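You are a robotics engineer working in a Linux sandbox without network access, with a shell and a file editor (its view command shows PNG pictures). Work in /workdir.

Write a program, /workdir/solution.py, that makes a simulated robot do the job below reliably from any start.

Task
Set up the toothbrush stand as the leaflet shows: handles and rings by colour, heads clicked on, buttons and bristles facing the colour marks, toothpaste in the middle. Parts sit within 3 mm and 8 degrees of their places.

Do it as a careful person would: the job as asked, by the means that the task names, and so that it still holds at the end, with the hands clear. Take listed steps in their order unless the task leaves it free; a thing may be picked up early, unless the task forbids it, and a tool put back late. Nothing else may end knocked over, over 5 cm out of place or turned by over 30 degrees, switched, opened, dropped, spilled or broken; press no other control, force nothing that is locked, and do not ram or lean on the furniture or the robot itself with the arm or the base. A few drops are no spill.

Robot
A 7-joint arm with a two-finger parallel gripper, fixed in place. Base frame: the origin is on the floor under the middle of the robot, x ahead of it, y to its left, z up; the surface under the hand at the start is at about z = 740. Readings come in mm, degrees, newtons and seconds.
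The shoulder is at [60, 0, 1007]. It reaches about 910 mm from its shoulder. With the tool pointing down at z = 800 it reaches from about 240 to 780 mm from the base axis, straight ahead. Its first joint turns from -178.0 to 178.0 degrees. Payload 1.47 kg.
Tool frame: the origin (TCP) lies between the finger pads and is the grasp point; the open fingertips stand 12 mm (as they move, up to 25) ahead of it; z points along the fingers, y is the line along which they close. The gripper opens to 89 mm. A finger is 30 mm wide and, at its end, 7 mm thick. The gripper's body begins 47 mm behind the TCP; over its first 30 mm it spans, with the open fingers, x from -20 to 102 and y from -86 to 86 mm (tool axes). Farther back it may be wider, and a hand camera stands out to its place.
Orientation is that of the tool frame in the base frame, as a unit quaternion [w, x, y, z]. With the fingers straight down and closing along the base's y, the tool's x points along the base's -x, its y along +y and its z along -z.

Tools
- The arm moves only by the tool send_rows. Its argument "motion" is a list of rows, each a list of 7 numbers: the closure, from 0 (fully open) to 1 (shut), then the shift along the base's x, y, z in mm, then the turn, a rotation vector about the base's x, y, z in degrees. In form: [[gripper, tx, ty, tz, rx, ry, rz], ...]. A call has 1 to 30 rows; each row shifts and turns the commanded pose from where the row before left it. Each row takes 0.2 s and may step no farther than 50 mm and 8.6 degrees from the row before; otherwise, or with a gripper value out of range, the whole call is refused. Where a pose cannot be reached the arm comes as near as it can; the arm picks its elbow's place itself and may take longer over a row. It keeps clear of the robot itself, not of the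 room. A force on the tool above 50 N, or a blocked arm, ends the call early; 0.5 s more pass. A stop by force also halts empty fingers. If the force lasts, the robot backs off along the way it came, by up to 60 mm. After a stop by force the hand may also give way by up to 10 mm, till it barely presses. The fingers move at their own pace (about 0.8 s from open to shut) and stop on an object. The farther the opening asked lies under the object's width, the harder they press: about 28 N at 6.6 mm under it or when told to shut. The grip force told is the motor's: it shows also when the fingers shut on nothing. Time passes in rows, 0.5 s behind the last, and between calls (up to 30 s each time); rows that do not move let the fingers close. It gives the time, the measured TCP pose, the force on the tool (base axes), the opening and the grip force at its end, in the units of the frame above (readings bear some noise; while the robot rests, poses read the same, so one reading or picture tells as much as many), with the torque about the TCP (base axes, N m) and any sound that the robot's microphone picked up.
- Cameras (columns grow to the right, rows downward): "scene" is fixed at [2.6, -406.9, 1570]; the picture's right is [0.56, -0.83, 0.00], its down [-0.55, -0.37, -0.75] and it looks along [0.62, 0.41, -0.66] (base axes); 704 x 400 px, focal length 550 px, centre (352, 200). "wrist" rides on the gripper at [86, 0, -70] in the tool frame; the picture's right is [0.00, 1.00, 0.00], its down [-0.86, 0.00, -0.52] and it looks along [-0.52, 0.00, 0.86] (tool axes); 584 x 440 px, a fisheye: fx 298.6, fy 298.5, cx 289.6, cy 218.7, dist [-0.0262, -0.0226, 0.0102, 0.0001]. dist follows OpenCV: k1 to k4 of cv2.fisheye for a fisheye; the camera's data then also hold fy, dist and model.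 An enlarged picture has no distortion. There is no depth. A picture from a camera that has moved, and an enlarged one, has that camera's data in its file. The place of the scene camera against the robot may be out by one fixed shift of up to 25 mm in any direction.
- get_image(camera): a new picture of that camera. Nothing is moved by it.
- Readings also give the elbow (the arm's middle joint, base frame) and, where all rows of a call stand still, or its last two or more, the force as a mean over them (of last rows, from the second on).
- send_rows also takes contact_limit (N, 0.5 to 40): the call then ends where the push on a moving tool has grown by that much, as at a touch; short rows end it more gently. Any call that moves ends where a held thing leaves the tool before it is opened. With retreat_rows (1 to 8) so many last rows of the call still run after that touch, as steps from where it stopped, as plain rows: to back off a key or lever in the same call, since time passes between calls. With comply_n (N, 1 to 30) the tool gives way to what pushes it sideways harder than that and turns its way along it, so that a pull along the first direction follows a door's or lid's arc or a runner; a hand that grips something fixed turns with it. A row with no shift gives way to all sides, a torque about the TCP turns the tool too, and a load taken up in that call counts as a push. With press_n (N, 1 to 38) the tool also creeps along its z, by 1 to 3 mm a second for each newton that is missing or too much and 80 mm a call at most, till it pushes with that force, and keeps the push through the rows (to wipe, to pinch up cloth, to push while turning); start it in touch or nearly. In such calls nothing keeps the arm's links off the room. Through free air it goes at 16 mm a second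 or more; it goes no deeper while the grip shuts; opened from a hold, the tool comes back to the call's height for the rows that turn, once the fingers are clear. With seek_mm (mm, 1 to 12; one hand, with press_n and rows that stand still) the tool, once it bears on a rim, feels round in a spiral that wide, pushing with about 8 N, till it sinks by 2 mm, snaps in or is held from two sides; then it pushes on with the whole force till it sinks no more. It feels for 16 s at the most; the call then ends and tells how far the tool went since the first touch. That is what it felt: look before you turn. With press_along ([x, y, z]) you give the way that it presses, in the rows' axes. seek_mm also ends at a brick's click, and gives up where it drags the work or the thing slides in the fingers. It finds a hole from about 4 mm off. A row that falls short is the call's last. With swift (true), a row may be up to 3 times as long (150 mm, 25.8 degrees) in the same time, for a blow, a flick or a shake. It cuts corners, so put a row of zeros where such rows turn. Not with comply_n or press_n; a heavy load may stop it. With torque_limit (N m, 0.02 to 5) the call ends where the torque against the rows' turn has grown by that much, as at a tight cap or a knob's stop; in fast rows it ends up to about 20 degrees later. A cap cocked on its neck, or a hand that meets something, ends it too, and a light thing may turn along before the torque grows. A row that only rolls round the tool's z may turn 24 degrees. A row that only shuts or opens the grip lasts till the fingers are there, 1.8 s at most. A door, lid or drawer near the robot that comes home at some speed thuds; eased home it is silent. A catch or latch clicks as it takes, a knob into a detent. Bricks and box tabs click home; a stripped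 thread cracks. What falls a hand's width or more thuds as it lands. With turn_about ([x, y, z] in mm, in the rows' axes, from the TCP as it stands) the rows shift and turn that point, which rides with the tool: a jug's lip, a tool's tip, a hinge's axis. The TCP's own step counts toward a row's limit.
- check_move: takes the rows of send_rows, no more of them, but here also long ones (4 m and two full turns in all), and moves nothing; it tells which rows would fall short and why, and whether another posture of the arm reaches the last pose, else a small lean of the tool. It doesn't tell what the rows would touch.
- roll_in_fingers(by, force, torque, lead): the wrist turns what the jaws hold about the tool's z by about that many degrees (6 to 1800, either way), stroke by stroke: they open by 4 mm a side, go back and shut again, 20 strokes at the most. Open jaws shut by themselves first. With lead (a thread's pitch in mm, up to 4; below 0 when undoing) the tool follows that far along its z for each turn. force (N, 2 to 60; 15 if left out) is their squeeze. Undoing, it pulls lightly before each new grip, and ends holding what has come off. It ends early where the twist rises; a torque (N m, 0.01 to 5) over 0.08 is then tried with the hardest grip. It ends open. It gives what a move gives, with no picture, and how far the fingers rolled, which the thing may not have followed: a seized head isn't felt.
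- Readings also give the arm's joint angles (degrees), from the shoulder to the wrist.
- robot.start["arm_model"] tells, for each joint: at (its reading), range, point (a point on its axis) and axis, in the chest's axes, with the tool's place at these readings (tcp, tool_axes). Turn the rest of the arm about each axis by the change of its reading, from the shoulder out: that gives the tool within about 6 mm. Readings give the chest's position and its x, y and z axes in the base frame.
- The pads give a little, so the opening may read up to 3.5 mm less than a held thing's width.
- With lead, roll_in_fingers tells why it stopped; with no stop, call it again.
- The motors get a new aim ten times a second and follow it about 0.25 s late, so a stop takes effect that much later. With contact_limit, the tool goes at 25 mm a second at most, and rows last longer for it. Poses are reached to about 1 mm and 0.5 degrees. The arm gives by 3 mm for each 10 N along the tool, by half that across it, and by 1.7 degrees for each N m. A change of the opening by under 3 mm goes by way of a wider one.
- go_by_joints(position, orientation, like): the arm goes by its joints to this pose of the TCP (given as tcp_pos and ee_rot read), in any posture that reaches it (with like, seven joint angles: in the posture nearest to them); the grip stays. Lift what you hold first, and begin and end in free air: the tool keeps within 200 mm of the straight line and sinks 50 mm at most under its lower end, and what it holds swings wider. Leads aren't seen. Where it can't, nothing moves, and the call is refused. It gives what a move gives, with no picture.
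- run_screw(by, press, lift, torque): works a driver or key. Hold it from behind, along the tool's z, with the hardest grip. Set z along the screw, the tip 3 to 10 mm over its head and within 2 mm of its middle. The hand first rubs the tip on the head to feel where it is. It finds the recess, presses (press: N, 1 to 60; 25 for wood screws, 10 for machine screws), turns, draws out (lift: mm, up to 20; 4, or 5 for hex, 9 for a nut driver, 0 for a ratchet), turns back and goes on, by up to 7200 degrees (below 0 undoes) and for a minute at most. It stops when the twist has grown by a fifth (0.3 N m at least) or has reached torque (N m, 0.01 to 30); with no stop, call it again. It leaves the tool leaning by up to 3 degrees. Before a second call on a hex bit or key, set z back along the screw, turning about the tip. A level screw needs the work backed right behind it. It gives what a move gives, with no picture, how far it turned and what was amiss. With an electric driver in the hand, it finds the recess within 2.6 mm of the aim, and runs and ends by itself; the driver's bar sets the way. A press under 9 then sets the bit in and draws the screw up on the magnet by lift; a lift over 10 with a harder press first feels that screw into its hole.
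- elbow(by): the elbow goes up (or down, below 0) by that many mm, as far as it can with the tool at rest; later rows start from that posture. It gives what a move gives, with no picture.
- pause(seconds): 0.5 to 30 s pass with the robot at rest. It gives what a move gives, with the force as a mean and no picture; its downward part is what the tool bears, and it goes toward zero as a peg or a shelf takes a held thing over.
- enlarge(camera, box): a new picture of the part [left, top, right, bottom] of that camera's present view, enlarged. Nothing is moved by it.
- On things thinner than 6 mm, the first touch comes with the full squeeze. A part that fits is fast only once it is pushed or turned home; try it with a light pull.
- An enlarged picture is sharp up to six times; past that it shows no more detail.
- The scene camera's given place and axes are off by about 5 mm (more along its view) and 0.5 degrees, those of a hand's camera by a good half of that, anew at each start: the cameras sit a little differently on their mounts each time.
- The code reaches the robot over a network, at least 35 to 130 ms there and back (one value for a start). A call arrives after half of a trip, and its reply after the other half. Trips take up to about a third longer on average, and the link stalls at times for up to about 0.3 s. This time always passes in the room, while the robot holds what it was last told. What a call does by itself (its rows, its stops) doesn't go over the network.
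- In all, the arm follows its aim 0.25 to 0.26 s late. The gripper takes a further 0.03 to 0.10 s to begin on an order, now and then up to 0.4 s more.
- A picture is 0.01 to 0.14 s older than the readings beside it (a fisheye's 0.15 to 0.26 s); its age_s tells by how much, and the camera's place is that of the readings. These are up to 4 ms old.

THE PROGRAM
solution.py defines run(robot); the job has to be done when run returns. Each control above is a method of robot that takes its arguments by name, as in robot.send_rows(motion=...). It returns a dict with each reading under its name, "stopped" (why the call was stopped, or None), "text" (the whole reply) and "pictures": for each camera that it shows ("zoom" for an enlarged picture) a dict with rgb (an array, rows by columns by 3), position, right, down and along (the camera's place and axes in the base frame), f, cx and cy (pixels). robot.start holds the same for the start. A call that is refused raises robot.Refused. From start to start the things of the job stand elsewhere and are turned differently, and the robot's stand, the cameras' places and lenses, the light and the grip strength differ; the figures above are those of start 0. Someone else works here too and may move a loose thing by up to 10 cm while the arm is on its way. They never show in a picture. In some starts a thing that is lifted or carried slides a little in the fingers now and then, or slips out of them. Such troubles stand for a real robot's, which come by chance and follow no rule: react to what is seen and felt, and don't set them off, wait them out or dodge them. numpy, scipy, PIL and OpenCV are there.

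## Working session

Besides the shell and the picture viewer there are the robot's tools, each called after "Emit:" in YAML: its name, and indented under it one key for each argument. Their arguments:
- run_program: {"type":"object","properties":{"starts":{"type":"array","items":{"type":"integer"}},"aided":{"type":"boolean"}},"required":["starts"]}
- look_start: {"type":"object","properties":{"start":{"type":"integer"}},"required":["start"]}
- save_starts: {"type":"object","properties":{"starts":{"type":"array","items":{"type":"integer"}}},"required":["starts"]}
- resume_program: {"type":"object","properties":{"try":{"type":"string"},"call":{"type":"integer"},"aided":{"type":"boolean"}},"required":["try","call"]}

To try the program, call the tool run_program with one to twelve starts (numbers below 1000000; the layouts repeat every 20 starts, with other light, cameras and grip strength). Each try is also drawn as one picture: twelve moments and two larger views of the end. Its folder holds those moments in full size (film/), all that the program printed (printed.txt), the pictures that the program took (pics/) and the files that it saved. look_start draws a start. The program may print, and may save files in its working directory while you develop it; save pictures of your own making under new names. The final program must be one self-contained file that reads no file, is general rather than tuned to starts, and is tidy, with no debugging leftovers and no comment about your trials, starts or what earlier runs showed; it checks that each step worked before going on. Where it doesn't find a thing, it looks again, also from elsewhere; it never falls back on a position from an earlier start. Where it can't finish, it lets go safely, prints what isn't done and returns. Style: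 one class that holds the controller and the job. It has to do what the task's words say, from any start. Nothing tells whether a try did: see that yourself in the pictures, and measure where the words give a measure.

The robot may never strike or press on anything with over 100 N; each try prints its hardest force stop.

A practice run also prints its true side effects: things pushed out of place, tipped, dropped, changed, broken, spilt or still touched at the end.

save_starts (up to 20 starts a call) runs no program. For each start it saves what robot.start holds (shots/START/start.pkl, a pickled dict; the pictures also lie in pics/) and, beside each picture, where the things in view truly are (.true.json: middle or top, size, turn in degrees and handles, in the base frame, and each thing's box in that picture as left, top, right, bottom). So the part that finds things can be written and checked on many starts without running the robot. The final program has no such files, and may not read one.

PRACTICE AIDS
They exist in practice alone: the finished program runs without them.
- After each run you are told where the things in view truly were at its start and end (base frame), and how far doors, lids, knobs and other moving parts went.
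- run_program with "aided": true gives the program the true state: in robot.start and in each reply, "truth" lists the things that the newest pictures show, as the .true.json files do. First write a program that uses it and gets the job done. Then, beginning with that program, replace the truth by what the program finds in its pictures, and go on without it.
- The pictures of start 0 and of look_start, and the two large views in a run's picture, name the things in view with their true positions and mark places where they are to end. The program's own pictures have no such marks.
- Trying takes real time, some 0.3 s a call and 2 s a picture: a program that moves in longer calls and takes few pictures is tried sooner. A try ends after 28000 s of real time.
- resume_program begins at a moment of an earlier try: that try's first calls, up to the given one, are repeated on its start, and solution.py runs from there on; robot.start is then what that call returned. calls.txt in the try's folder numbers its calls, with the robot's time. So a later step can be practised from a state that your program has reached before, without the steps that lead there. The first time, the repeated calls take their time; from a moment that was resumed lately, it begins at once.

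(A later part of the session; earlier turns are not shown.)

```bash
cd /workdir; ls; cmp solution.py dev/solution_028.py && echo same; wc -l solution.py src/*.py; diff -r src src_028 | head -300; ls runs | tail -30; df -h /workdir | tail -1
```

```text
dev
pics
runs
shots
solution.py
src
src_015
src_019
src_021
src_026
src_028
start0
view
same
  1873 solution.py
   366 src/a_shapes.py
   361 src/b_vision.py
   194 src/c_plans.py
   991 src/d_job.py
  3785 total
diff -r src/c_plans.py src_028/c_plans.py
92,106c92,93
< def shut_tips():
<     """A close grid of points through the ends of the shut fingers, in the tool frame."""
<     tip = finger_joints(0.0)[0][1]
<     return np.r_[block(np.linspace(-15, 15, 7), (-7.5, -2.5, 2.5, 7.5), tip - np.array([0, 5, 10, 17, 25])),
<                  block((-9, -3, 3, 9), (-14.5, 14.5), tip - np.array([8, 13, 19, 27]))]
< 
< 
< def tip_at(spots, rotations):
<     """Tool poses that put the lowest corner of the shut fingers at given spots."""
<     tips = carried(pose(rotation=rotations), shut_tips())
<     return pose(spots - tips[np.arange(len(tips)), tips[..., 2].argmin(axis=1)], rotations)
< 
< 
< def hooks_into(ring):
<     """Tool poses with one corner of the shut fingers in a ring that lies flat, and their costs."""
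---
> def hook_poses():
>     """Tool poses that put one corner of the shut fingers, as their lowest point, into a ring at the origin."""
109,125c96,97
<     return tip_at(ring.pose[:3, 3] + 6 * UP, rotations), np.abs(tilt_of(rotations) - 138)[:, None] / 10
< 
< 
< def pushes_at(part, rotations, ways, random, count=30000):
<     """Tool poses with the shut fingers just clear of a lying part, and the cost of pushing it each way from them.
< 
<     A good push meets the part squarely and near its foot, where it is to be gripped.
<     """
<     radius, height = WIDTH[part.kind] / 2, HEIGHT[part.kind]
<     stations = np.clip(random.uniform(-0.5, 1.2, count), 0, 1)
<     spots = carried(part.pose, np.outer(stations * height, UP)) - UP * (radius - 2.5)
<     spots[:, :2] += (radius + 25) * random.uniform(-1, 1, (count, 2))
<     tools = tip_at(spots, random.choice(rotations, count))
<     tips = carried(tools, shut_tips())
<     kept = np.abs(distance_to(part, tips).min(axis=1) - 3.5) < 1
<     bites = -np.transpose([distance_to(part, tips[kept] + 10 * way).min(axis=1) for way in unit(ways)])
<     return tools[kept], np.where(bites > 2, np.maximum(0, 4.5 - bites), np.inf) + 4 * stations[kept, None]
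---
>     tips = carried(pose(rotation=rotations), block((-15, 15), (-7, 7), finger_joints(0.0)[0][1:]))
>     return pose(6 * UP - tips[np.arange(len(tips)), tips[..., 2].argmin(axis=1)], rotations)
diff -r src/d_job.py src_028/d_job.py
647,666d646
<     def plan_to_drag(self, part):
<         """Where to set the shut fingers, and the way to move them that gains a part the most room."""
<         ways, others = circle(40, 0, 24), self.known(part)
<         axis = carried(part.pose, np.outer([0, 0.5, 1] if lying(part) else [0.5], UP) * HEIGHT[part.kind]) + 9 * UP
<         rooms = gaps_of(axis + np.multiply.outer([0, 0.15, 0.3, 0.6, 1], ways)[:, :, None], 0, others, -np.inf)
<         gains = np.where(rooms.min(axis=0) > min(rooms[0, 0] - 1, WIDTH[part.kind]), rooms[1:].mean(axis=0), -np.inf)
<         if lying(part):
<             azimuths, leans, rolls = self.random.uniform(0, (360, 65, 360), (4000, 3)).T
<             rotations = leaning(azimuths, leans) @ spin(rolls)
<             ease = self.effort(tip_at(axis[1] + 12 * UP, rotations), part, -WIDTH[part.kind], None)
<             tools, costs = pushes_at(part, rotations[np.argsort(ease)[:150]], ways, self.random)
<         else:
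<             tools, costs = hooks_into(part)
<         costs = costs - 0.3 * gains + self.effort(tools, part, -WIDTH[part.kind], None)[:, None]
<         tool, way = np.unravel_index(np.argsort(costs, axis=None)[:300], costs.shape)
<         costs = costs[tool, way] + self.effort(shifted(tools[tool], ways[way]), part, -WIDTH[part.kind], None)
<         if np.isinf(costs.min()):
<             raise RuntimeError(f"the {part.name} can't be reached where it is")
<         return tools[tool[np.argmin(costs)]], ways[way[np.argmin(costs)]]
< 
792,795c772,785
<     def drag_clear(self, part):
<         """Frees a part that is too hemmed in to be gripped: a flat ring is hooked and drawn, a lying part pushed."""
<         tool, way = self.plan_to_drag(part)
<         start = tool if lying(part) else shifted(tool, 8 * UP)
---
>     def drag_clear(self, ring):
>         """Hooks a fingertip into a ring that is too hemmed in to be gripped, and drags it to where there is room."""
>         hooks, shifts = shifted(hook_poses(), ring.pose[:3, 3]), circle(40, 0, 24)
>         costs = self.effort(hooks, ring, -WIDTH["ring"], None) + np.abs(tilt_of(hooks) - 138) / 10
>         hooks, costs = hooks[np.argsort(costs)[:12]], np.sort(costs)[:12, None]
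>         tracks = ring.pose[:3, 3] + 14 * UP + np.multiply.outer([0.15, 0.3, 0.6, 1], shifts)
>         rooms = gaps_of(tracks[..., None, :], 0, self.known(ring), -np.inf)
>         ends = shifted(hooks[:, None], shifts).reshape(-1, 4, 4)
>         costs = costs + self.effort(ends, ring, -WIDTH["ring"], None).reshape(len(hooks), -1)
>         costs += np.where(rooms.min(axis=0) > 8, -0.3 * rooms.mean(axis=0), np.inf)
>         if np.isinf(costs.min()):
>             raise RuntimeError(f"the {ring.name} can't be reached where it is")
>         hook, way = np.unravel_index(np.argmin(costs), costs.shape)
>         above = shifted(hooks[hook], 8 * UP)
797,805c787,794
<         self.travel(drawn_back(start, APPROACH[part.kind]))
<         if self.slide(start, step=5, contact_limit=5):
<             raise RuntimeError(f"the fingers met something on their way to the {part.name}")
<         self.settle(start, 0.7)
<         if not lying(part):
<             self.slide(shifted(start, -13 * UP), step=1.2, contact_limit=2.5)
<         self.slide(shifted(self.aim, way), step=3, contact_limit=8)
<         part.pose, part.lost = shifted(part.pose, (self.tool - start)[:3, 3] * [1, 1, 0]), lying(part)
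<         self.slide(drawn_back(self.aim, APPROACH[part.kind]) if lying(part) else shifted(self.aim, UP * LIFT_GAP), 6)
---
>         self.travel(drawn_back(above, APPROACH["ring"]))
>         if self.slide(above, step=5, contact_limit=5):
>             raise RuntimeError(f"the fingers met something on their way to the {ring.name}")
>         self.settle(above, 0.7)
>         self.slide(shifted(above, -13 * UP), step=1.2, contact_limit=2.5)
>         self.slide(shifted(self.aim, shifts[way]), step=4, contact_limit=8)
>         ring.pose = shifted(ring.pose, (self.tool - above)[:3, 3] * [1, 1, 0])
>         self.slide(shifted(self.aim, UP * LIFT_GAP), step=5)
887c876
<             if not plan and not part.host and (lying(part) or part.kind == "ring"):
---
>             if not plan and part.kind == "ring" and not part.host and not lying(part):
025_start32
025_start49
026_start31
026_start32
026_start44
026_start46
027_start16
027_start17
027_start18
027_start44
028_start110
028_start111
028_start112
028_start113
028_start114
028_start115
029_start116
029_start117
029_start118
029_start119
029_start120
029_start121
030_start122
030_start123
030_start124
030_start125
031_start126
031_start127
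031_start128
031_start129
/dev/vda        252G  2.9G   79G   4% /
```

```bash
cd /workdir; cat dev/wrap.py; cat dev/build.sh; cat dev/hem.py
```

```text
# ---- practice wrapper (not part of the final program)
import pickle, time, builtins, traceback
_f = open('log.txt', 'w'); _t0 = time.time(); _cases = []
np.set_printoptions(precision=1, suppress=True, linewidth=200)
def LOG(*a): builtins.print(*a, file=_f, flush=True)
class Abort(Exception): pass
_n = [0]; _mute = [False]; _rng = np.random.default_rng(); BUDGET = 14; CALLS = 1700; HEM = []; STOP_AT_HEADS = False; DROPS = {}; UPSETS = []
def print(*a):
    builtins.print(*a); LOG('PRINT', *a); _n[0] += 1
    if _n[0] > BUDGET: raise Abort()
class Proxy:
    def __init__(s, r): s._r = r; s.start = r.start; s.Refused = r.Refused; s.n = 0; s.truth = []; s.clock = 0; s.pics = 0; s.drop = None
    def __getattr__(s, name):
        def call(**k):
            if s.drop is not None and name == 'send_rows':
                m = k['motion']
                if s.drop < len(m) - 3:
                    for row in m[s.drop:s.drop + 3]: row[0] = 0.45
                    k['motion'] = m; LOG('DROP at row', s.drop, 'of', len(m)); s.drop = None
                else: s.drop = None if 'contact_limit' in k or m[0][0] < 0.99 else max(0, s.drop - len(m))
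            r = getattr(s._r, name)(**k); s.n += 1
            if s.n > CALLS: raise Abort()
            s.clock = r.get('clock', s.clock)
            for cam, p in r['pictures'].items(): p['id'] = 'P%d' % s.pics; p['truth'] = r.get('truth'); s.pics += 1
            if 'tcp_pos' in r and not r['pictures']:
                snd = [l for l in r['text'].split('\n') if 'sound' in l or 'hear' in l]
                LOG('   .%d %s%s t%.0f' % (s.n, name, len(k.get('motion', [])), s.clock), 'r%.0f' % (time.time() - _t0), k.get('contact_limit', ''), r['tcp_pos'], 'F', r['force'], 'op', r['opening'], 'q', np.round(r['joint angles']).astype(int), r['stopped'] or '', *snd)
            return r
        return call
def _state(j, t):
    return dict(kind=t.kind, colour=t.colour, pose=t.pose, lost=t.lost, faced=t.faced, seat=t.seat, host=[i for i, o in enumerate(j.things) if o is t.host])
def _vs_truth(t, truth):
    key = dict(stand='toothbrush stand', rack='brush head rack', paste='toothpaste dispenser', head='brush head', leaflet='leaflet', handle='%s toothbrush handle' % (t.colour,), ring='%s ring' % (t.colour,))[t.kind]
    T = [x for x in truth or [] if x['name'] == key]
    if not T or t.pose is None: return '?'
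    m = middle_of(t) if t.kind != 'leaflet' else (t.pose @ [0, 96.5, 133, 1])[:3]; x = min(T, key=lambda x: length(m - x['centre']))
    return 'err %s yaw %.0f tilt %.0f/%s' % (m - x['centre'], wrapped(bearing(t.pose[:3, 0]) - x['yaw']) if t.kind not in ('ring', 'paste') else 0, tilt_of(t.pose), x['tilt'])
_fit, _agree, _last = fit, agreement, {}
def fit(thing, *a, **k): r = _fit(thing, *a, **k); thing.quality = (r, 0); return r
def agreement(shape, *a): r = _agree(shape, *a); _last['a'] = r; return r
class Logged(StandJob):
    def snap(s, what, thing, views, **k):
        return dict(what=what, thing=[i for i, o in enumerate(s.things) if o is thing][0], things=[_state(s, t) for t in s.things], held=s.held is thing, tool=s.tool, table=s.table, mount=s.mount.copy(), neutral=s.neutral, args=k,
                    views=[dict({a: b for a, b in v.picture.items() if a != 'rgb'}, tool=v.tool, opening=v.opening) for v in views])
    def measure(s, thing, views, *a, **k):
        c = s.snap('measure', thing, views, a=a, k=k); before = thing.pose
        ok = StandJob.measure(s, thing, views, *a, **k); c['ok'] = ok; c['result'] = thing.pose; _cases.append(c)
        if not _mute[0]: LOG('M%d' % (len(_cases) - 1), thing.name, 'held' if thing is s.held else 'on ' + thing.host.kind if thing.host else '', views[-1].picture['id'], 'f%.0f' % views[-1].picture['f'], 'ok' if ok else 'FAIL', 'q %.2f %.2f' % (thing.quality[0], _last['a'][0][0]), 'moved', thing.pose[:3, 3] - before[:3, 3], turn_between(before, thing.pose), 'faced' * int(thing.faced), _vs_truth(thing, views[-1].picture['truth']))
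        return ok
    def search(s, thing, views, *a, **k):
        c = s.snap('search', thing, views, a=a, k=k); r = StandJob.search(s, thing, views, *a, **k); c['result'] = r; _cases.append(c)
        LOG('S%d' % (len(_cases) - 1), thing.name, 'propped' * len(k), '%.2f' % r[1], r[0] is not None and r[0][:3, 3], _vs_truth(SimpleNamespace(**dict(vars(thing), pose=r[0])), [t for v in views for t in v.picture['truth'] or []]))
        return r
    def calibrate(s, roam):
        r = StandJob.calibrate(s, roam); LOG('CAL', s.mount.round(2).tolist(), 'table %.2f' % s.table, s.stand.colour, s.stand.quality, s.stand.pose[:3, 3], '%.1f' % bearing(s.stand.pose[:3, 0]), _vs_truth(s.stand, [t for v in s.overview for t in v.picture['truth'] or []])); return r
    def close_view(s, *a, **k):
        v = StandJob.close_view(s, *a, **k); _cases.append(s.snap('view', s.stand, [v])); return v
    def glance(s):
        r = StandJob.glance(s); LOG('G', s.robot.n, [t.name for t in r]); return r
    def plan_for(s, part, place):
        p = StandJob.plan_for(s, part, place); LOG('PLAN', part.name, *(('to', p.host.name if p.host else 'table', 'lean %.0f slant %.0f cost %.1f' % (180 - tilt_of(p.grasp), p.slant, p.cost), p.goal[:3, 3]) if p else ('NONE',))); return p
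    def sight_in_hand(s, part, goal, host):
        before = part.pose; n = len(_cases); _mute[0] = True
        try: g = StandJob.sight_in_hand(s, part, goal, host)
        finally: _mute[0] = False
        T = _cases[n]['views'][0]['truth']; ms = [c for c in _cases[n + 1:] if c['held']]
        LOG('H%d' % (n + 1), part.name, ['%.2f' % c['ok'] for c in ms], 'was', _vs_truth(SimpleNamespace(**dict(vars(part), pose=before)), T), 'now', _vs_truth(part, T), *(('host q%.2f' % host.quality[0], _vs_truth(host, T)) if host and host.kind == 'handle' else ()))
        return g
    def drag_clear(s, ring):
        b = ring.pose[:3, 3]; StandJob.drag_clear(s, ring); LOG('DRAG', ring.name, b, ring.pose[:3, 3], 'lean %.0f' % (180 - tilt_of(s.tool)))
    def easiest_head(s, place):
        if STOP_AT_HEADS: raise Abort()
        return StandJob.easiest_head(s, place)
    def lift(s, part):
        StandJob.lift(s, part); s.lifts = getattr(s, 'lifts', 0) + 1
        if UPSETS and part.kind == 'head' and not getattr(part, 'upset', 0):
            part.upset = 1; p, a = UPSETS.pop(_rng.integers(len(UPSETS))); LOG('UPSET', p, a)
            s.hold = s.grasped = pose(12 * UP) @ pose(rotation=turn([0, p, 0])) @ pose(-12 * UP) @ s.grasped @ pose(rotation=spin(float(a)))
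        if HEM and part.kind == 'ring' and not getattr(part, 'dropped', 0):
            part.dropped = 1; x, y, z = HEM.pop(0); side = -np.sign(s.stand.pose[:3, 1] @ s.stand.pose[:3, 3])
            for h in (4, 10, 18, 28, 40, 55, 75, 100, 130):
                tools = s.stand.pose @ pose([x, y * side, z + h], spin(TURNS)) @ np.linalg.inv(s.hold)
                q, ok = inverse(s.chain, tools); c = strain_of(q, ok) + crowding_of(hand_gaps(tools, 28., s.known(part), s.table))
                if np.isfinite(c.min()): break
            s.travel(tools[np.argmin(c)]); LOG('HEM', part.name, h, part.pose[:3, 3]); s.held = None; s.open_to(27.); part.lost = True
            s.slide(drawn_back(s.aim, 40)); raise RuntimeError('hemmed in on purpose')
        if DROPS and not getattr(part, 'dropped', 0) and _rng.random() < DROPS.get(part.kind, 0): s.robot.drop = _rng.integers(1, 18); part.dropped = 1
    def misfit(s, place):
        m = StandJob.misfit(s, place); LOG('FIT', place.colour, place.kind, m) if m[0] < 20 else 0; return m
def run(robot):
    r = Proxy(robot)
    try: Logged(r).work()
    except Abort: builtins.print('ABORTED')
    except Exception: LOG(traceback.format_exc()); builtins.print('CRASHED, see log')
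    finally:
        pickle.dump(_cases, open('cases.pkl', 'wb')); LOG('END real %.0f cpu %.0f calls %d pics %d clock %.0f' % (time.time() - _t0, time.process_time(), r.n, r.pics, r.clock))
cd /workdir; cat src/[a-d]_*.py > solution.py; [ "$1" = final ] || cat dev/wrap.py >> solution.py; python -m py_compile solution.py; rm -rf __pycache__
__name__='x'; exec(open('/workdir/dev/mock.py').read())
rng=np.random.default_rng(int(sys.argv[1]))
for n in map(int,sys.argv[2:]):
    r=Mock(n); j=r.job=Dry(r); j.n=n; j.explore(); j.lay_out()
    for kind in ('handle','head','paste'):
        heads=list(j.heads)
        for p in j.places:
            if p.kind=='head': p.part=heads.pop()
        mine=[p for p in j.places if p.kind==kind][-1]
        for p in sorted(j.places,key=lambda p:STEPS.index(p.kind)):
            if STEPS.index(p.kind)<=STEPS.index(kind) and p is not mine:
                p.part.pose=p.host.pose@pose(p.seat); p.part.host,p.part.seat=p.host,p.seat
        part=mine.part; part.host=None; part.faced=True
        for trial in range(4 if kind=='head' else 2):
            wall,y0,half=[(j.stand,45,140),(j.stand,45,140),(j.rack,25,70),(j.leaflet,0,180)][rng.integers(4)]
            if wall.lost: wall,y0,half=j.stand,45,140
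            side=-1 if wall is j.leaflet else rng.choice([-1,1]); ang=rng.choice([0,0,8,-8,15,-15,30,-30,50,-50])+rng.choice([0,180]); x=rng.uniform(-half,half)
            R=spin(float(ang))@turn([0,90,0])@spin(rng.choice([-90.,0,180])); P=pose([x,0,WIDTH[kind]/2]-R[:,2]*HEIGHT[kind]/2,R)
            ys=carried(P,part.shape.corners)[:,1]*side; P=shifted(P,[0,side*(y0+.3-ys.min()),0]); part.pose=wall.pose@P
            if gaps_of(carried(part.pose,part.shape.skin),0,j.known(part,wall),-np.inf)<0: continue
            t=time.time(); p=j.plan_for(part,mine); t1=time.time()-t; s='grip %.1f'%p.cost if p else ''
            if not p:
                try:
                    tool,way=j.plan_to_drag(part); tips=carried(tool,shut_tips()); k=np.argmin(distance_to(part,tips+way/8))
                    s='PUSH station %.0f away %.0f lean %.0f wallgap %.1f'%(carried(np.linalg.inv(part.pose),tips)[k,2],way@wall.pose[:3,1]*side,180-tilt_of(tool),distance_to(wall,tips).min())
                except RuntimeError as e: s='NONE'
            print(n,kind,wall.kind,'x %.0f side %d ang %d'%(x,side,ang),middle_of(part).round(),s,'%.0fs %.0fs'%(t1,time.time()-t-t1),flush=True)
```

```bash
cd /workdir; sed -n 1,480p src/d_job.py
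```

```text
# --------------------------------------------------------------------------- the job

TABLE_HEIGHT = 740.0
SHOULDER_SPOT = np.array([60.0, 0.0, 0.0])
# Wide views of the table: azimuth, radius and height over the table of the tool, and its lean.
SURVEYS = (((32, 540, 320, 45), (0, 540, 320, 45), (-32, 540, 320, 45),
            (-36, 410, 320, 22), (0, 410, 320, 22), (36, 410, 320, 22)),
           ((48, 620, 270, 30), (16, 660, 270, 30), (-16, 660, 270, 30), (-48, 620, 270, 30),
            (-55, 420, 270, 15), (-18, 420, 270, 15), (18, 420, 270, 15), (55, 420, 270, 15)))
# Views of the stand: how far round it from straight ahead, how slanted, and from how far.
STAND_VIEWS = ((0, 10, 300), (-80, 40, 300), (-60, 2, 240), (0, 40, 380), (60, 2, 240), (80, 40, 300))
# Close views: the slant of the sight and the lean of the tool. Looking back under the hand shows a thing's far side.
LOOKS = ((2, 17), (14, 29), (27, 42), (40, 55))
BACK_LOOKS = ((-17, 30), (-23, 24), (-30, 16), (-30, 0), (-40, -5))
TELLTALE = dict(leaflet="paper", rack="blue", paste="green", head="white")
FIXED = 1e-4
STEPS = ("handle", "ring", "head", "paste")


def new_place(kind, colour, part, host, seat, after=None):
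    """Where a part belongs: at a seat in its host's frame, after the part of another place."""
    return SimpleNamespace(kind=kind, colour=colour, part=part, host=host, seat=seat, after=after, done=False, tries=0)


class StandJob:
    """The controller and the job. A step that goes wrong raises RuntimeError and is tried anew."""

    def __init__(self, robot):
        self.robot, self.chain = robot, arm_chain(robot.start)
        self.random = np.random.default_rng(0)
        self.table, self.mount, self.neutral = TABLE_HEIGHT, np.zeros(6), None
        self.leaflet, self.stand, self.rack = new_thing("leaflet"), new_thing("stand", ("mark",) * 4), new_thing("rack")
        self.handles = {colour: new_thing("handle", colour) for colour in COLOURS}
        self.rings = {colour: new_thing("ring", colour) for colour in COLOURS}
        self.heads, self.paste = [new_thing("head") for _ in PEGS], new_thing("paste")
        self.things = [self.leaflet, self.stand, *self.handles.values(), self.paste, self.rack,
                       *self.heads, *self.rings.values()]
        self.places, self.overview = [], []
        self.held, self.hold, self.grasped, self.least_opening = None, None, None, 0.0
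        self.opening, self.snaps = FULL_OPENING, 0
        self.note(robot.start)
        self.aim = self.tool

    # ----------------------------------------------------------------------- moving

    def note(self, reply):
        self.reading = reply
        self.snaps += "snap" in reply.get("text", "")
        self.tool = pose(reply["tcp_pos"], Rotation.from_quat(np.roll(reply["ee_rot"], -1)).as_matrix())
        if self.held:
            self.put(self.held, self.tool @ self.hold)

    def send(self, path, **options):
        """Sends one pose a row. Returns why the tool was stopped, if it was."""
        path = np.array([self.aim, *path])
        rows = np.c_[np.full(len(path) - 1, 1 - self.opening / FULL_OPENING),
                     np.diff(path[:, :3, 3], axis=0), turn_between(path[:-1], path[1:])]
        for first in range(0, len(rows), 30):
            self.note(self.robot.send_rows(motion=rows[first:first + 30].tolist(), **options))
            if self.reading["stopped"]:
                break
        self.aim = self.tool if self.reading["stopped"] else path[-1]
        return self.reading["stopped"]

    def follow(self, path, rests=0, **options):
        """Goes along a path and rests for some rows. Returns whether a touch stopped the tool."""
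        stopped = self.send([*path] + [path[-1]] * rests, **options)
        short = length(self.tool[:3, 3] - self.aim[:3, 3]) > 7 or length(turn_between(self.tool, self.aim)) > 3
        if short:
            self.send([*straight(self.aim, self.tool, 10)] + [self.tool] * 2)
            self.aim = self.tool
        if self.held and (self.reading["opening"] < self.least_opening or "left the tool" in (stopped or "")):
            self.check_hold()
        if short and "contact_limit" not in options:
            raise RuntimeError("the arm fell short of its aim")
        return bool(stopped or short)

    def check_hold(self):
        """Notes a part that has slipped out of the fingers, or down till they hold it by its thin end."""
        self.note(self.robot.pause(seconds=2))
        part, self.aim = self.held, self.tool
        if self.reading["opening"] < 1.5:
            self.held, part.lost, part.host = None, True, None
            raise RuntimeError(f"the {part.name} slipped out of the fingers")
        if self.reading["opening"] < self.least_opening:
            self.hold, self.least_opening = shifted(self.hold, -45 * self.hold[:3, 2]), 1.5
            raise RuntimeError(f"the {part.name} slid down in the fingers")

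    def slide(self, target, step=10.0, **options):
        joints, reached = inverse(self.chain, target[None])
        if not reached[0] and joints[0, 3] < LEAST_BEND + 1:
            raise RuntimeError("the arm can't reach so far")
        return self.follow(straight(self.aim, target, step), **options)

    def settle(self, target, tolerance=0.5):
        """Trims the aim till the measured pose is the target."""
        for _ in range(6):
            miss = target[:3, 3] - self.tool[:3, 3]
            if length(miss * [1, 1, 0.7]) < tolerance or length(self.reading["force"]) > 4:
                break
            trim = between(self.tool, target, [0.5])[0] @ np.linalg.inv(self.tool)
            self.slide(trim @ self.aim, rests=1)
        self.aim = target

    def open_to(self, opening):
        if opening != self.opening:
            self.opening = opening
            self.follow([self.aim])

    def known(self, *but):
        return [thing for thing in self.things if not thing.lost and all(thing is not other for other in but)]

    def gaps_along(self, path, joints, headroom=0.0):
        """At each pose, the least gap from the arm, the hand and its load to the things and the table."""
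        load = [thing for thing in self.known() if thing is self.held or rests_on(thing, self.held)]
        things, floor = self.known(*load), self.table + headroom
        gaps = np.minimum(hand_gaps(path, self.reading["opening"], things, floor),
                          gaps_of(*arm_balls(self.chain, joints), things, floor))
        for thing in load:
            skins = carried(path @ np.linalg.inv(self.tool) @ thing.pose, thing.shape.skin)
            gaps = np.minimum(gaps, gaps_of(skins, 0, things, floor))
        return gaps

    def route(self, target):
        """A low and clear way to a pose: straight up or back, across by the joints, and straight in."""
        ends = np.array([self.aim, target])
        far = length(ends[1, :2, 3] - ends[0, :2, 3]) > 100
        lowest = np.maximum(ends[:, 2, 3], self.table + 215 * (far and not self.held))
        rises, level = np.array([0, 30, 60, 100, 150, 210, 270])[:, None], np.array([1, 1, 0])
        heights = np.concatenate([lowest.max() + rises * [1, 1], lowest + rises][:1 + (np.ptp(lowest) > 40)])
        behind, inward = -unit(ends[:, :3, 2] * level), unit((SHOULDER_SPOT - ends[:, :3, 3]) * level)
        asides = np.array([0 * inward, 50 * inward, 110 * behind, 130 * inward])
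        corners = np.repeat(shifted(ends, asides)[None], len(heights), axis=0)
        corners[..., 2, 3] = heights[:, None]
        postures, reached = inverse(self.chain, np.concatenate([ends, corners.reshape(-1, 4, 4)]))
        tolls = np.where(reached & (postures[:, 5] > 8), 10 * np.maximum(0, np.abs(postures[:, 3] - 100) - 42), np.inf)
        tolls = tolls[2:].reshape(corners.shape[:3]) + 0.4 * length(asides)
        prices = (heights - lowest).mean(axis=1)[:, None, None] + tolls[:, :, None, 0] + tolls[:, None, :, 1]
        vias, best = postures[2:].reshape(corners.shape[:3] + (7,)), (np.inf, None)
        for rise, out, back in zip(*np.unravel_index(np.argsort(prices, axis=None), prices.shape)):
            if prices[rise, out, back] >= best[0]:
                break
            first, second = vias[rise, out, 0], vias[rise, back, 1]
            cruise = np.linspace(first, second, int(np.abs(second - first).max()) + 2)
            across = forward(self.chain, cruise)[0]
            up, down = straight(self.aim, across[0], 8), straight(across[-1], target, 8)
            path = np.concatenate([[self.aim], up, across[1:], down])
            joints = np.concatenate([np.linspace(postures[0], first, len(up) + 1), cruise[1:],
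                                     np.linspace(second, postures[1], len(down))])
            gaps = self.gaps_along(path, joints)
            steps = np.r_[0, length(np.diff(path[:, :3, 3], axis=0)) + length(turn_between(path[:-1], path[1:]))]
            cost = prices[rise, out, back] + np.sum(steps * np.maximum(0, TRAVEL_GAP - gaps) ** 2) / 40
            if cost < best[0] and gaps.min() > min(LEAST_GAP, gaps[0] - 1, gaps[-1] - 1):
                best = cost, path, gaps, joints
        if best[1] is None:
            raise RuntimeError("there is no clear way")
        return best[1:]

    def travel(self, target):
        """Turning makes the elbow sink, so it is put up again after each stretch."""
        path, gaps, joints = self.route(target)
        turned_by = np.r_[0, np.cumsum(length(np.diff(joints[:, ::2], axis=0)))]
        cuts = np.searchsorted(turned_by, np.linspace(0, turned_by[-1], int(turned_by[-1] / 65) + 2)[1:-1])
        cuts = np.unique(cuts[cuts < len(path) - 1])
        for first, end in zip([0, *cuts], [*(cuts + 1), len(path)]):
            if self.follow(paced(path[first:end], gaps[first:end]), rests=2 * (end == len(path))):
                raise RuntimeError("the arm was stopped on its way")
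            if self.drift() > 18:
                self.note(self.robot.elbow(by=300))

    def drift(self):
        """How far the joints have wandered from the posture that the plans count on."""
        return np.abs(inverse(self.chain, self.aim[None])[0][0] - self.reading["joint angles"]).max()

    def take_posture(self, target):
        """Goes up into free air, and on by the joints into the elbow-up posture at a pose."""
        above = shifted(self.aim, UP * max(0, self.table + 360 - self.aim[2, 3]))
        outward = (drawn_back(above, WRIST_BACK)[:3, 3] - SHOULDER_SPOT) * [1, 1, 0]
        if length(outward) > 540:
            self.travel(shifted(above, unit(outward) * (480 - length(outward))))
        else:
            self.slide(above, step=25)
        orientation = np.roll(Rotation.from_matrix(target[:3, :3]).as_quat(), 1)
        self.note(self.robot.go_by_joints(position=target[:3, 3].tolist(), orientation=orientation.tolist(),
                                          like=inverse(self.chain, target[None])[0][0].tolist()))
        self.aim = target
        self.follow([target], rests=1)

    # ----------------------------------------------------------------------- looking

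    def view_of(self, picture):
        view = new_view(picture, self.neutral, self.tool, self.reading["opening"])
        aim_view(view, self.mount)
        return view

    def wide_picture(self):
        return self.robot.get_image(camera="wrist")["pictures"]["wrist"]

    def enlarged(self, middle, half):
        """An enlarged picture of a square of sights, given as their slopes against the camera's axis."""
        lens, steps = self.robot.start["pictures"]["wrist"], np.linspace(-half, half, 9)
        sights = np.stack(np.meshgrid(middle[0] + steps, middle[1] + steps, [1.0]), axis=-1)[:, :, 0]
        pixels = project(SimpleNamespace(picture=lens, origin=np.zeros(3), axes=np.eye(3)), sights)
        box = [pixels[:, 0, 0].max(), pixels[0, :, 1].max(), pixels[:, -1, 0].min(), pixels[-1, :, 1].min()]
        box = np.clip(box, 0, lens["rgb"].shape[1::-1] * 2).tolist()
        return self.view_of(self.robot.enlarge(camera="wrist", box=box)["pictures"]["zoom"])

    def broad_views(self):
        return [self.enlarged((across, -0.3), 0.5) for across in (-0.44, 0.44)]

    def close_view(self, points, margin=14.0):
        """An enlarged picture that takes in the points."""
        local = (carried(np.linalg.inv(self.tool), points) - CAMERA_PLACE) @ CAMERA_AXES.T
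        slopes = np.clip(local[:, :2] / np.maximum(local[:, 2:], 30), -0.85, 0.85)
        half = np.clip(np.ptp(slopes, axis=0).max() / 2 + margin / max(local[:, 2].min(), 60), 0.16, 0.9)
        return self.enlarged((slopes.min(axis=0) + slopes.max(axis=0)) / 2, half)

    def viewpoint(self, thing, azimuth, slant, distance=290.0):
        """A clear, reachable pose above all loose things, from which the camera looks nearly as asked, or None."""
        upright = thing.kind == "handle" and not lying(thing)
        grid = np.array([(heading, *look, away) for heading in np.arange(0, 360, 15)
                         for look in LOOKS + BACK_LOOKS * upright for away in distance * np.array([0.8, 1, 1.25])])
        sights, rotations = leaning(grid[:, 0], grid[:, 1])[:, :, 2], leaning(grid[:, 0], grid[:, 2])
        cameras = middle_of(thing) - sights * grid[:, 3:]
        tools = pose(cameras - rotations @ CAMERA_PLACE, rotations)
        joints, reached = inverse(self.chain, tools)
        cost = strain_of(joints, reached) + 6 * length(sights - leaning(azimuth, slant)[:, 2])
        cost += np.abs(grid[:, 3] - distance) / 90 + length(turn_between(tools, self.aim)) / 200
        cost += 10 * np.maximum(0, 0.4 - sights @ spin(azimuth)[:, 0]) * upright
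        good = np.flatnonzero(np.isfinite(cost))
        cost[good] += crowding_of(self.gaps_along(tools[good], joints[good], 150), 40, 20)
        blockers = [other for other in self.known(thing, self.held) if other.kind != "ring" and other is not thing.host
                    and other.host is not thing and thing is not self.stand]
        for share in (0.15, 0.5, 0.9):
            spot = carried(thing.pose, UP[None] * share * HEIGHT.get(thing.kind, 20))
            lines = spot + unit(cameras[good] - spot)[:, None] * np.arange(20, 220, 8)[:, None]
            cost[good] += 1.2 * (gaps_of(lines, 6, blockers, -np.inf) < 0)
        return tools[np.argmin(cost)] if np.isfinite(cost.min()) else None

    def look_at(self, thing, aside=0.0):
        """Goes to where a thing shows well, its front most of all, and takes an enlarged picture."""
        azimuth, slant = bearing(middle_of(thing) - SHOULDER_SPOT), 14
        if thing.kind in ("handle", "head", "paste") and not lying(thing):
            slant = 40
            if thing.kind != "paste" and not thing.lost and thing.faced:
                azimuth = bearing(thing.pose[:3, 1])
        elif thing.host or self.fallen(thing):
            slant = 40 if thing.host else 27
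        target = self.viewpoint(thing, azimuth + aside, slant)
        if target is None:
            return None
        self.travel(target)
        points = carried(thing.pose, thing.shape.corners)
        if thing.host and thing.host.kind == "handle":
            points = np.r_[points, carried(thing.host.pose, circle(13.5, 85, 8))]
        return self.close_view(points, margin=14 + 16 * thing.lost)

    def put(self, thing, new_pose):
        """Gives a thing a new pose, and takes along what sits on it."""
        for guest in self.known():
            if guest.host is thing:
                self.put(guest, new_pose @ np.linalg.inv(thing.pose) @ guest.pose)
        thing.pose = new_pose

    def propped(self, thing):
        """Whether a part has come to rest on something other than the table or a seat."""
        if thing.kind not in WIDTH or thing.host:
            return False
        return middle_of(thing)[2] - self.table > (WIDTH if lying(thing) else HEIGHT)[thing.kind] / 2 + 4

    def fallen(self, thing):
        return not thing.host and (lying(thing) or self.propped(thing))

    def resting(self, thing):
        """A thing's pose, put right by what it rests on."""
        position, side, axis = thing.pose[:3, 3], thing.pose[:3, 1], thing.pose[:3, 2]
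        if thing is self.held or self.propped(thing):
            return thing.pose
        if thing.host:
            return pose((thing.host.pose @ pose(thing.seat))[:3, 3], axis_frame(thing.host.pose[:3, 2], side))
        if lying(thing):
            return pose([*position[:2], self.table + WIDTH[thing.kind] / 2], axis_frame(unit(axis * [1, 1, 0]), side))
        return pose([*position[:2], self.table], axis_frame(UP, side))

    def leeway(self, thing):
        """How far a thing may be off as it rests: along and about the axes of a frame, through a pivot."""
        turning = 8 if thing.kind not in ("ring", "paste") else FIXED
        if thing is self.held and thing.kind == "handle":
            turning = 2
        frame, pivot = np.eye(3), thing.pose[:3, 3]
        if thing is self.held:
            frame, pivot = axis_frame(thing.pose[:3, 2], self.tool[:3, 1]), carried(self.tool, 12 * UP[None])[0]
            freedom = (1, 0.5, 1, 0.5, 0.5, FIXED) if thing.kind == "ring" else (1, 0.5, 2, 0.5, 3, turning)
        elif self.propped(thing):
            frame, pivot, freedom = thing.pose[:3, :3], middle_of(thing), (3, 3, 3, 6, 6, turning * 2)
        elif lying(thing):
            frame, pivot = axis_frame(thing.pose[:3, 2], np.cross(UP, thing.pose[:3, 2])), middle_of(thing)
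            freedom = 0.5, 4, 4, 8, 1.5, turning * 2
        elif thing.host is None:
            freedom = 4, 4, 0.1, FIXED, FIXED, turning
        elif thing.host.kind == "handle":
            freedom = (0.7, 0.7, 1.5, 0.5, 0.5, FIXED) if thing.kind == "ring" else (0.3, 0.3, 0.5, 0.5, 0.5, turning)
        else:
            freedom = 1.5, 1.5, 0.3, 0.3, 0.3, turning
        return np.array(freedom, float), frame, pivot

    def measure(self, thing, views, roam=0.0, respin=True):
        """Fits a thing to views, after a search round its pose if it may roam.

        Returns the share of its outline that was seen, or 0 if it isn't there.
        """
        before, others = thing.pose, self.known(thing)
        others = [other for other in others if other.host is not thing or thing.kind == "handle"]
        thing.pose = self.resting(thing)
        grounds = [open_ground(view, thing, draw(view, others)) for view in views]
        if roam and thing.host is None:
            freedom, frame, _ = self.leeway(thing)
            jitter = np.r_[freedom[:5], 0 if thing.kind in WIDTH else 0.5] * roam
            thing.pose, _ = climb(thing.shape, thing.pose[None], views, grounds, np.r_[jitter, 0], self.random, frame)
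            thing.pose = self.resting(thing)
        if roam and respin and thing.kind in FRONTED:
            freedom, frame, pivot = self.leeway(thing)
            if thing.kind == "handle":
                fit(thing, views, others, np.r_[freedom[:5], FIXED], frame, pivot)
            thing.faced = face_front(thing, views, grounds)
        freedom, frame, pivot = self.leeway(thing)
        if thing.kind == "handle" and not thing.faced:
            freedom[5] = FIXED
        elif not respin:
            freedom[5] = min(freedom[5], 1.0)
        share = fit(thing, views, others, freedom, frame, pivot)
        score = agreement(thing.shape, thing.pose[None], views, grounds)[0][0]
        found, thing.pose = thing.pose, before
        there = (share > 0.25 or score > 0.45) and (score > 0.2 or not thing.lost)
        if not (share > 0.5 if thing.lost and thing.kind == "head" else there):
            return 0.0
        self.put(thing, righted(found) if thing.kind == "ring" and thing is not self.held else found)
        return share + 0.01

    def attitudes(self, thing, propped):
        """Ways in which a thing may rest, as stacks of poses, each with the jitter for a search."""
        if propped:
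            rotations = Rotation.random(8000, self.random).as_matrix()
            heights = self.table + self.random.uniform(WIDTH[thing.kind] / 2 + 4, 30 + HEIGHT[thing.kind] / 3, 8000)
            return [(pose(np.outer(heights, UP) - rotations @ thing.shape.middle, rotations), [4, 4, 4, 9, 9, 9, 25])]
        stray = 4.5 + thing.shape.reach / 14
        standing = pose(UP * self.table)[None].repeat(2000, axis=0), [stray, stray, 0, 0, 0, 10, 0]
        if thing.kind not in WIDTH or thing.pose is None:
            return [standing]
        level = turn([90 - 1.5 * (thing.kind == "head"), 0, 0]) @ spin(self.random.uniform(0, 360, 3000))
        return [standing, (pose(UP * (self.table + WIDTH[thing.kind] / 2), level), [6, 6, 0, 0, 0, 12, 30])]

    def plausible(self, thing, poses, views, others, propped):
        """Which poses are within reach and clear of the others, and on the table or, if propped, on one of them."""
        middles, size = carried(poses, thing.shape.middle[None]), length(np.ptp(thing.shape.corners, axis=0)[:2])
        radius = length(middles[:, 0, :2] - SHOULDER_SPOT[:2])
        kept = (radius > 230) & (radius < 930 + size / 2) & (gaps_of(middles, 3, others, -np.inf) > 0)
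        if not propped and thing.kind == "head":
            neighbours = [other for other in others if other is not self.leaflet]
            return kept & (wood_round(middles[:, 0] * [1, 1, 0] + UP * self.table, 48, views, neighbours) > 0.78)
        if not propped:
            return kept & (wood_round(poses[:, :3, 3], 40 + size / 4, views) > 0.25)
        skins, supports = carried(poses, thing.shape.skin), [each for each in others if each.kind in ("stand", "rack")]
        return kept & (gaps_of(skins, 0, supports, -np.inf) < 6) & (gaps_of(skins, 0, others, self.table) > -6)

    def search(self, thing, views, banned=(), propped=False):
        """The best pose for a thing anywhere on the table, or propped on the stand or the rack, and its agreement."""
        others = [other for other in self.known(thing) if not rests_on(other, thing)]
        grounds = [open_ground(view, thing, draw(view, others), True, ("dark", "blue") * propped) for view in views]
        colour = thing.colour[0] if thing is self.stand else TELLTALE.get(thing.kind, thing.colour)
        best = None, -1.0
        for poses, jitter in self.attitudes(thing, propped):
            poses = seed_poses(thing.shape, colour, poses, views, grounds, self.random)
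            kept = self.plausible(thing, poses, views, others, propped)
            for spot in banned:
                kept &= length(carried(poses, thing.shape.middle[None])[:, 0] - spot) > 20
            if kept.any():
                guess, score = climb(thing.shape, poses[kept], views, grounds, np.array(jitter), self.random)
                if score > best[1] and self.plausible(thing, guess[None], views, others, propped)[0]:
                    best = guess, score
        return best

    def survey(self, stations):
        self.overview = []
        for azimuth, radius, height, lean in stations:
            target = pose(spin(azimuth) @ [radius, 0, self.table + height] + SHOULDER_SPOT, leaning(azimuth, lean))
            if self.neutral is None:
                self.take_posture(target)
                self.neutral = neutral_of(self.wide_picture()["rgb"])
            else:
                self.travel(target)
            self.overview += self.broad_views()
        return self.overview

    def guesses(self, thing):
        """Poses at which a lost thing is worth a close look, from ever wider searches."""
        banned = []
        for stations in (None, *SURVEYS):
            views = self.survey(stations) if stations else self.broad_views()
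            for _ in range(4 if stations else 1):
                guess, score = self.search(thing, views, banned)
                if stations and score < 0.6 and thing.kind in WIDTH:
                    other, other_score = self.search(thing, views, banned, propped=True)
                    guess, score = (other, other_score) if other_score > score + 0.1 else (guess, score)
                if score < (0.12 if stations else 0.35):
                    break
                banned.append(carried(guess, thing.shape.middle[None])[0])
                yield righted(guess) if thing.kind == "ring" else guess

    def examine(self, thing, roam):
        """Looks at a thing from close by, from more sides if need be. Tells whether it is where it was thought."""
        if thing is self.stand:
            return self.calibrate(roam)
        views = []
        for aside in (0, 70, -70, 140):
            views.append(self.look_at(thing, aside))
            if views[-1] is None:
                return False
            if thing.host and thing.host.kind == "handle":
                self.measure(thing.host, views, respin=False)
            share = self.measure(thing, views, roam)
            if self.fallen(thing) and share < 0.65:
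                share = self.reconsider(thing, views, share)
            if not share:
                return False
            if len(views) > 1 and share > 0.6 if self.fallen(thing) else thing.faced or thing.kind not in FRONTED:
                break
        thing.lost = self.fallen(thing) and share < 0.45
        return not thing.lost

    def reconsider(self, part, views, share):
        """A fallen part that fits the views badly may be propped up otherwise. Returns the better share."""
        best = share, part.pose, part.faced
        guesses = [self.search(part, views, propped=True)[0]]
        if part.kind != "ring":
            guesses += [pitched(part, angle, swing) for swing in (180, 0) for angle in (0, 15, -15) if angle or swing]
        for guess in guesses:
            if guess is not None and best[0] < 0.75:
                self.put(part, righted(guess) if part.kind == "ring" else guess)
                other = self.measure(part, views, roam=1) and self.measure(part, views)
                if other > max(best[0], 0.3):
                    best = other, part.pose, part.faced
        self.put(part, best[1])
        part.faced = best[2]
        return best[0]

    def dropped_into_seat(self, part):
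        """Looks whether a part sits in a vacant seat close to where it is guessed to be."""
        seats = [(place.host, LOOSE_SEAT if part.kind == "head" else place.seat)
                 for place in self.places if place.kind == part.kind]
        seats += [(self.rack, [x, 0, RACK_TOP]) for x in PEGS if part.kind == "head"]
        guess = part.pose
        for host, seat in seats:
            spot = (host.pose @ pose(seat))[:3, 3]
            taken = any(other.kind == part.kind and length(other.pose[:3, 3] - spot) < 9 for other in self.known(part))
            if not host.lost and not taken and length(spot[:2] - guess[:2, 3]) < 15:
                part.host, part.seat = host, seat
                part.pose = self.resting(part)
                if self.examine(part, roam=1):
                    return True
                part.host, part.pose = None, guess
        return False

    def locate(self, thing):
        """Measures a thing where it should be; failing that, wherever it can be found."""
        if not thing.lost and self.examine(thing, roam=1):
            return
        if thing.host:
            self.locate(thing.host)
            if self.examine(thing, roam=1) or clicked(thing):
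                return
        elif thing.lost and thing.pose is not None and self.dropped_into_seat(thing):
            return
        thing.lost, thing.host, thing.faced = True, None, False
        for guess in self.guesses(thing):
            if thing is self.rack and thing.pose is not None and guess[:3, 0] @ thing.pose[:3, 0] < 0:
                guess = guess @ pose(rotation=spin(180.0))
            self.put(thing, guess)
            if not lying(thing) and self.dropped_into_seat(thing) or self.examine(thing, roam=1.5):
                return
```

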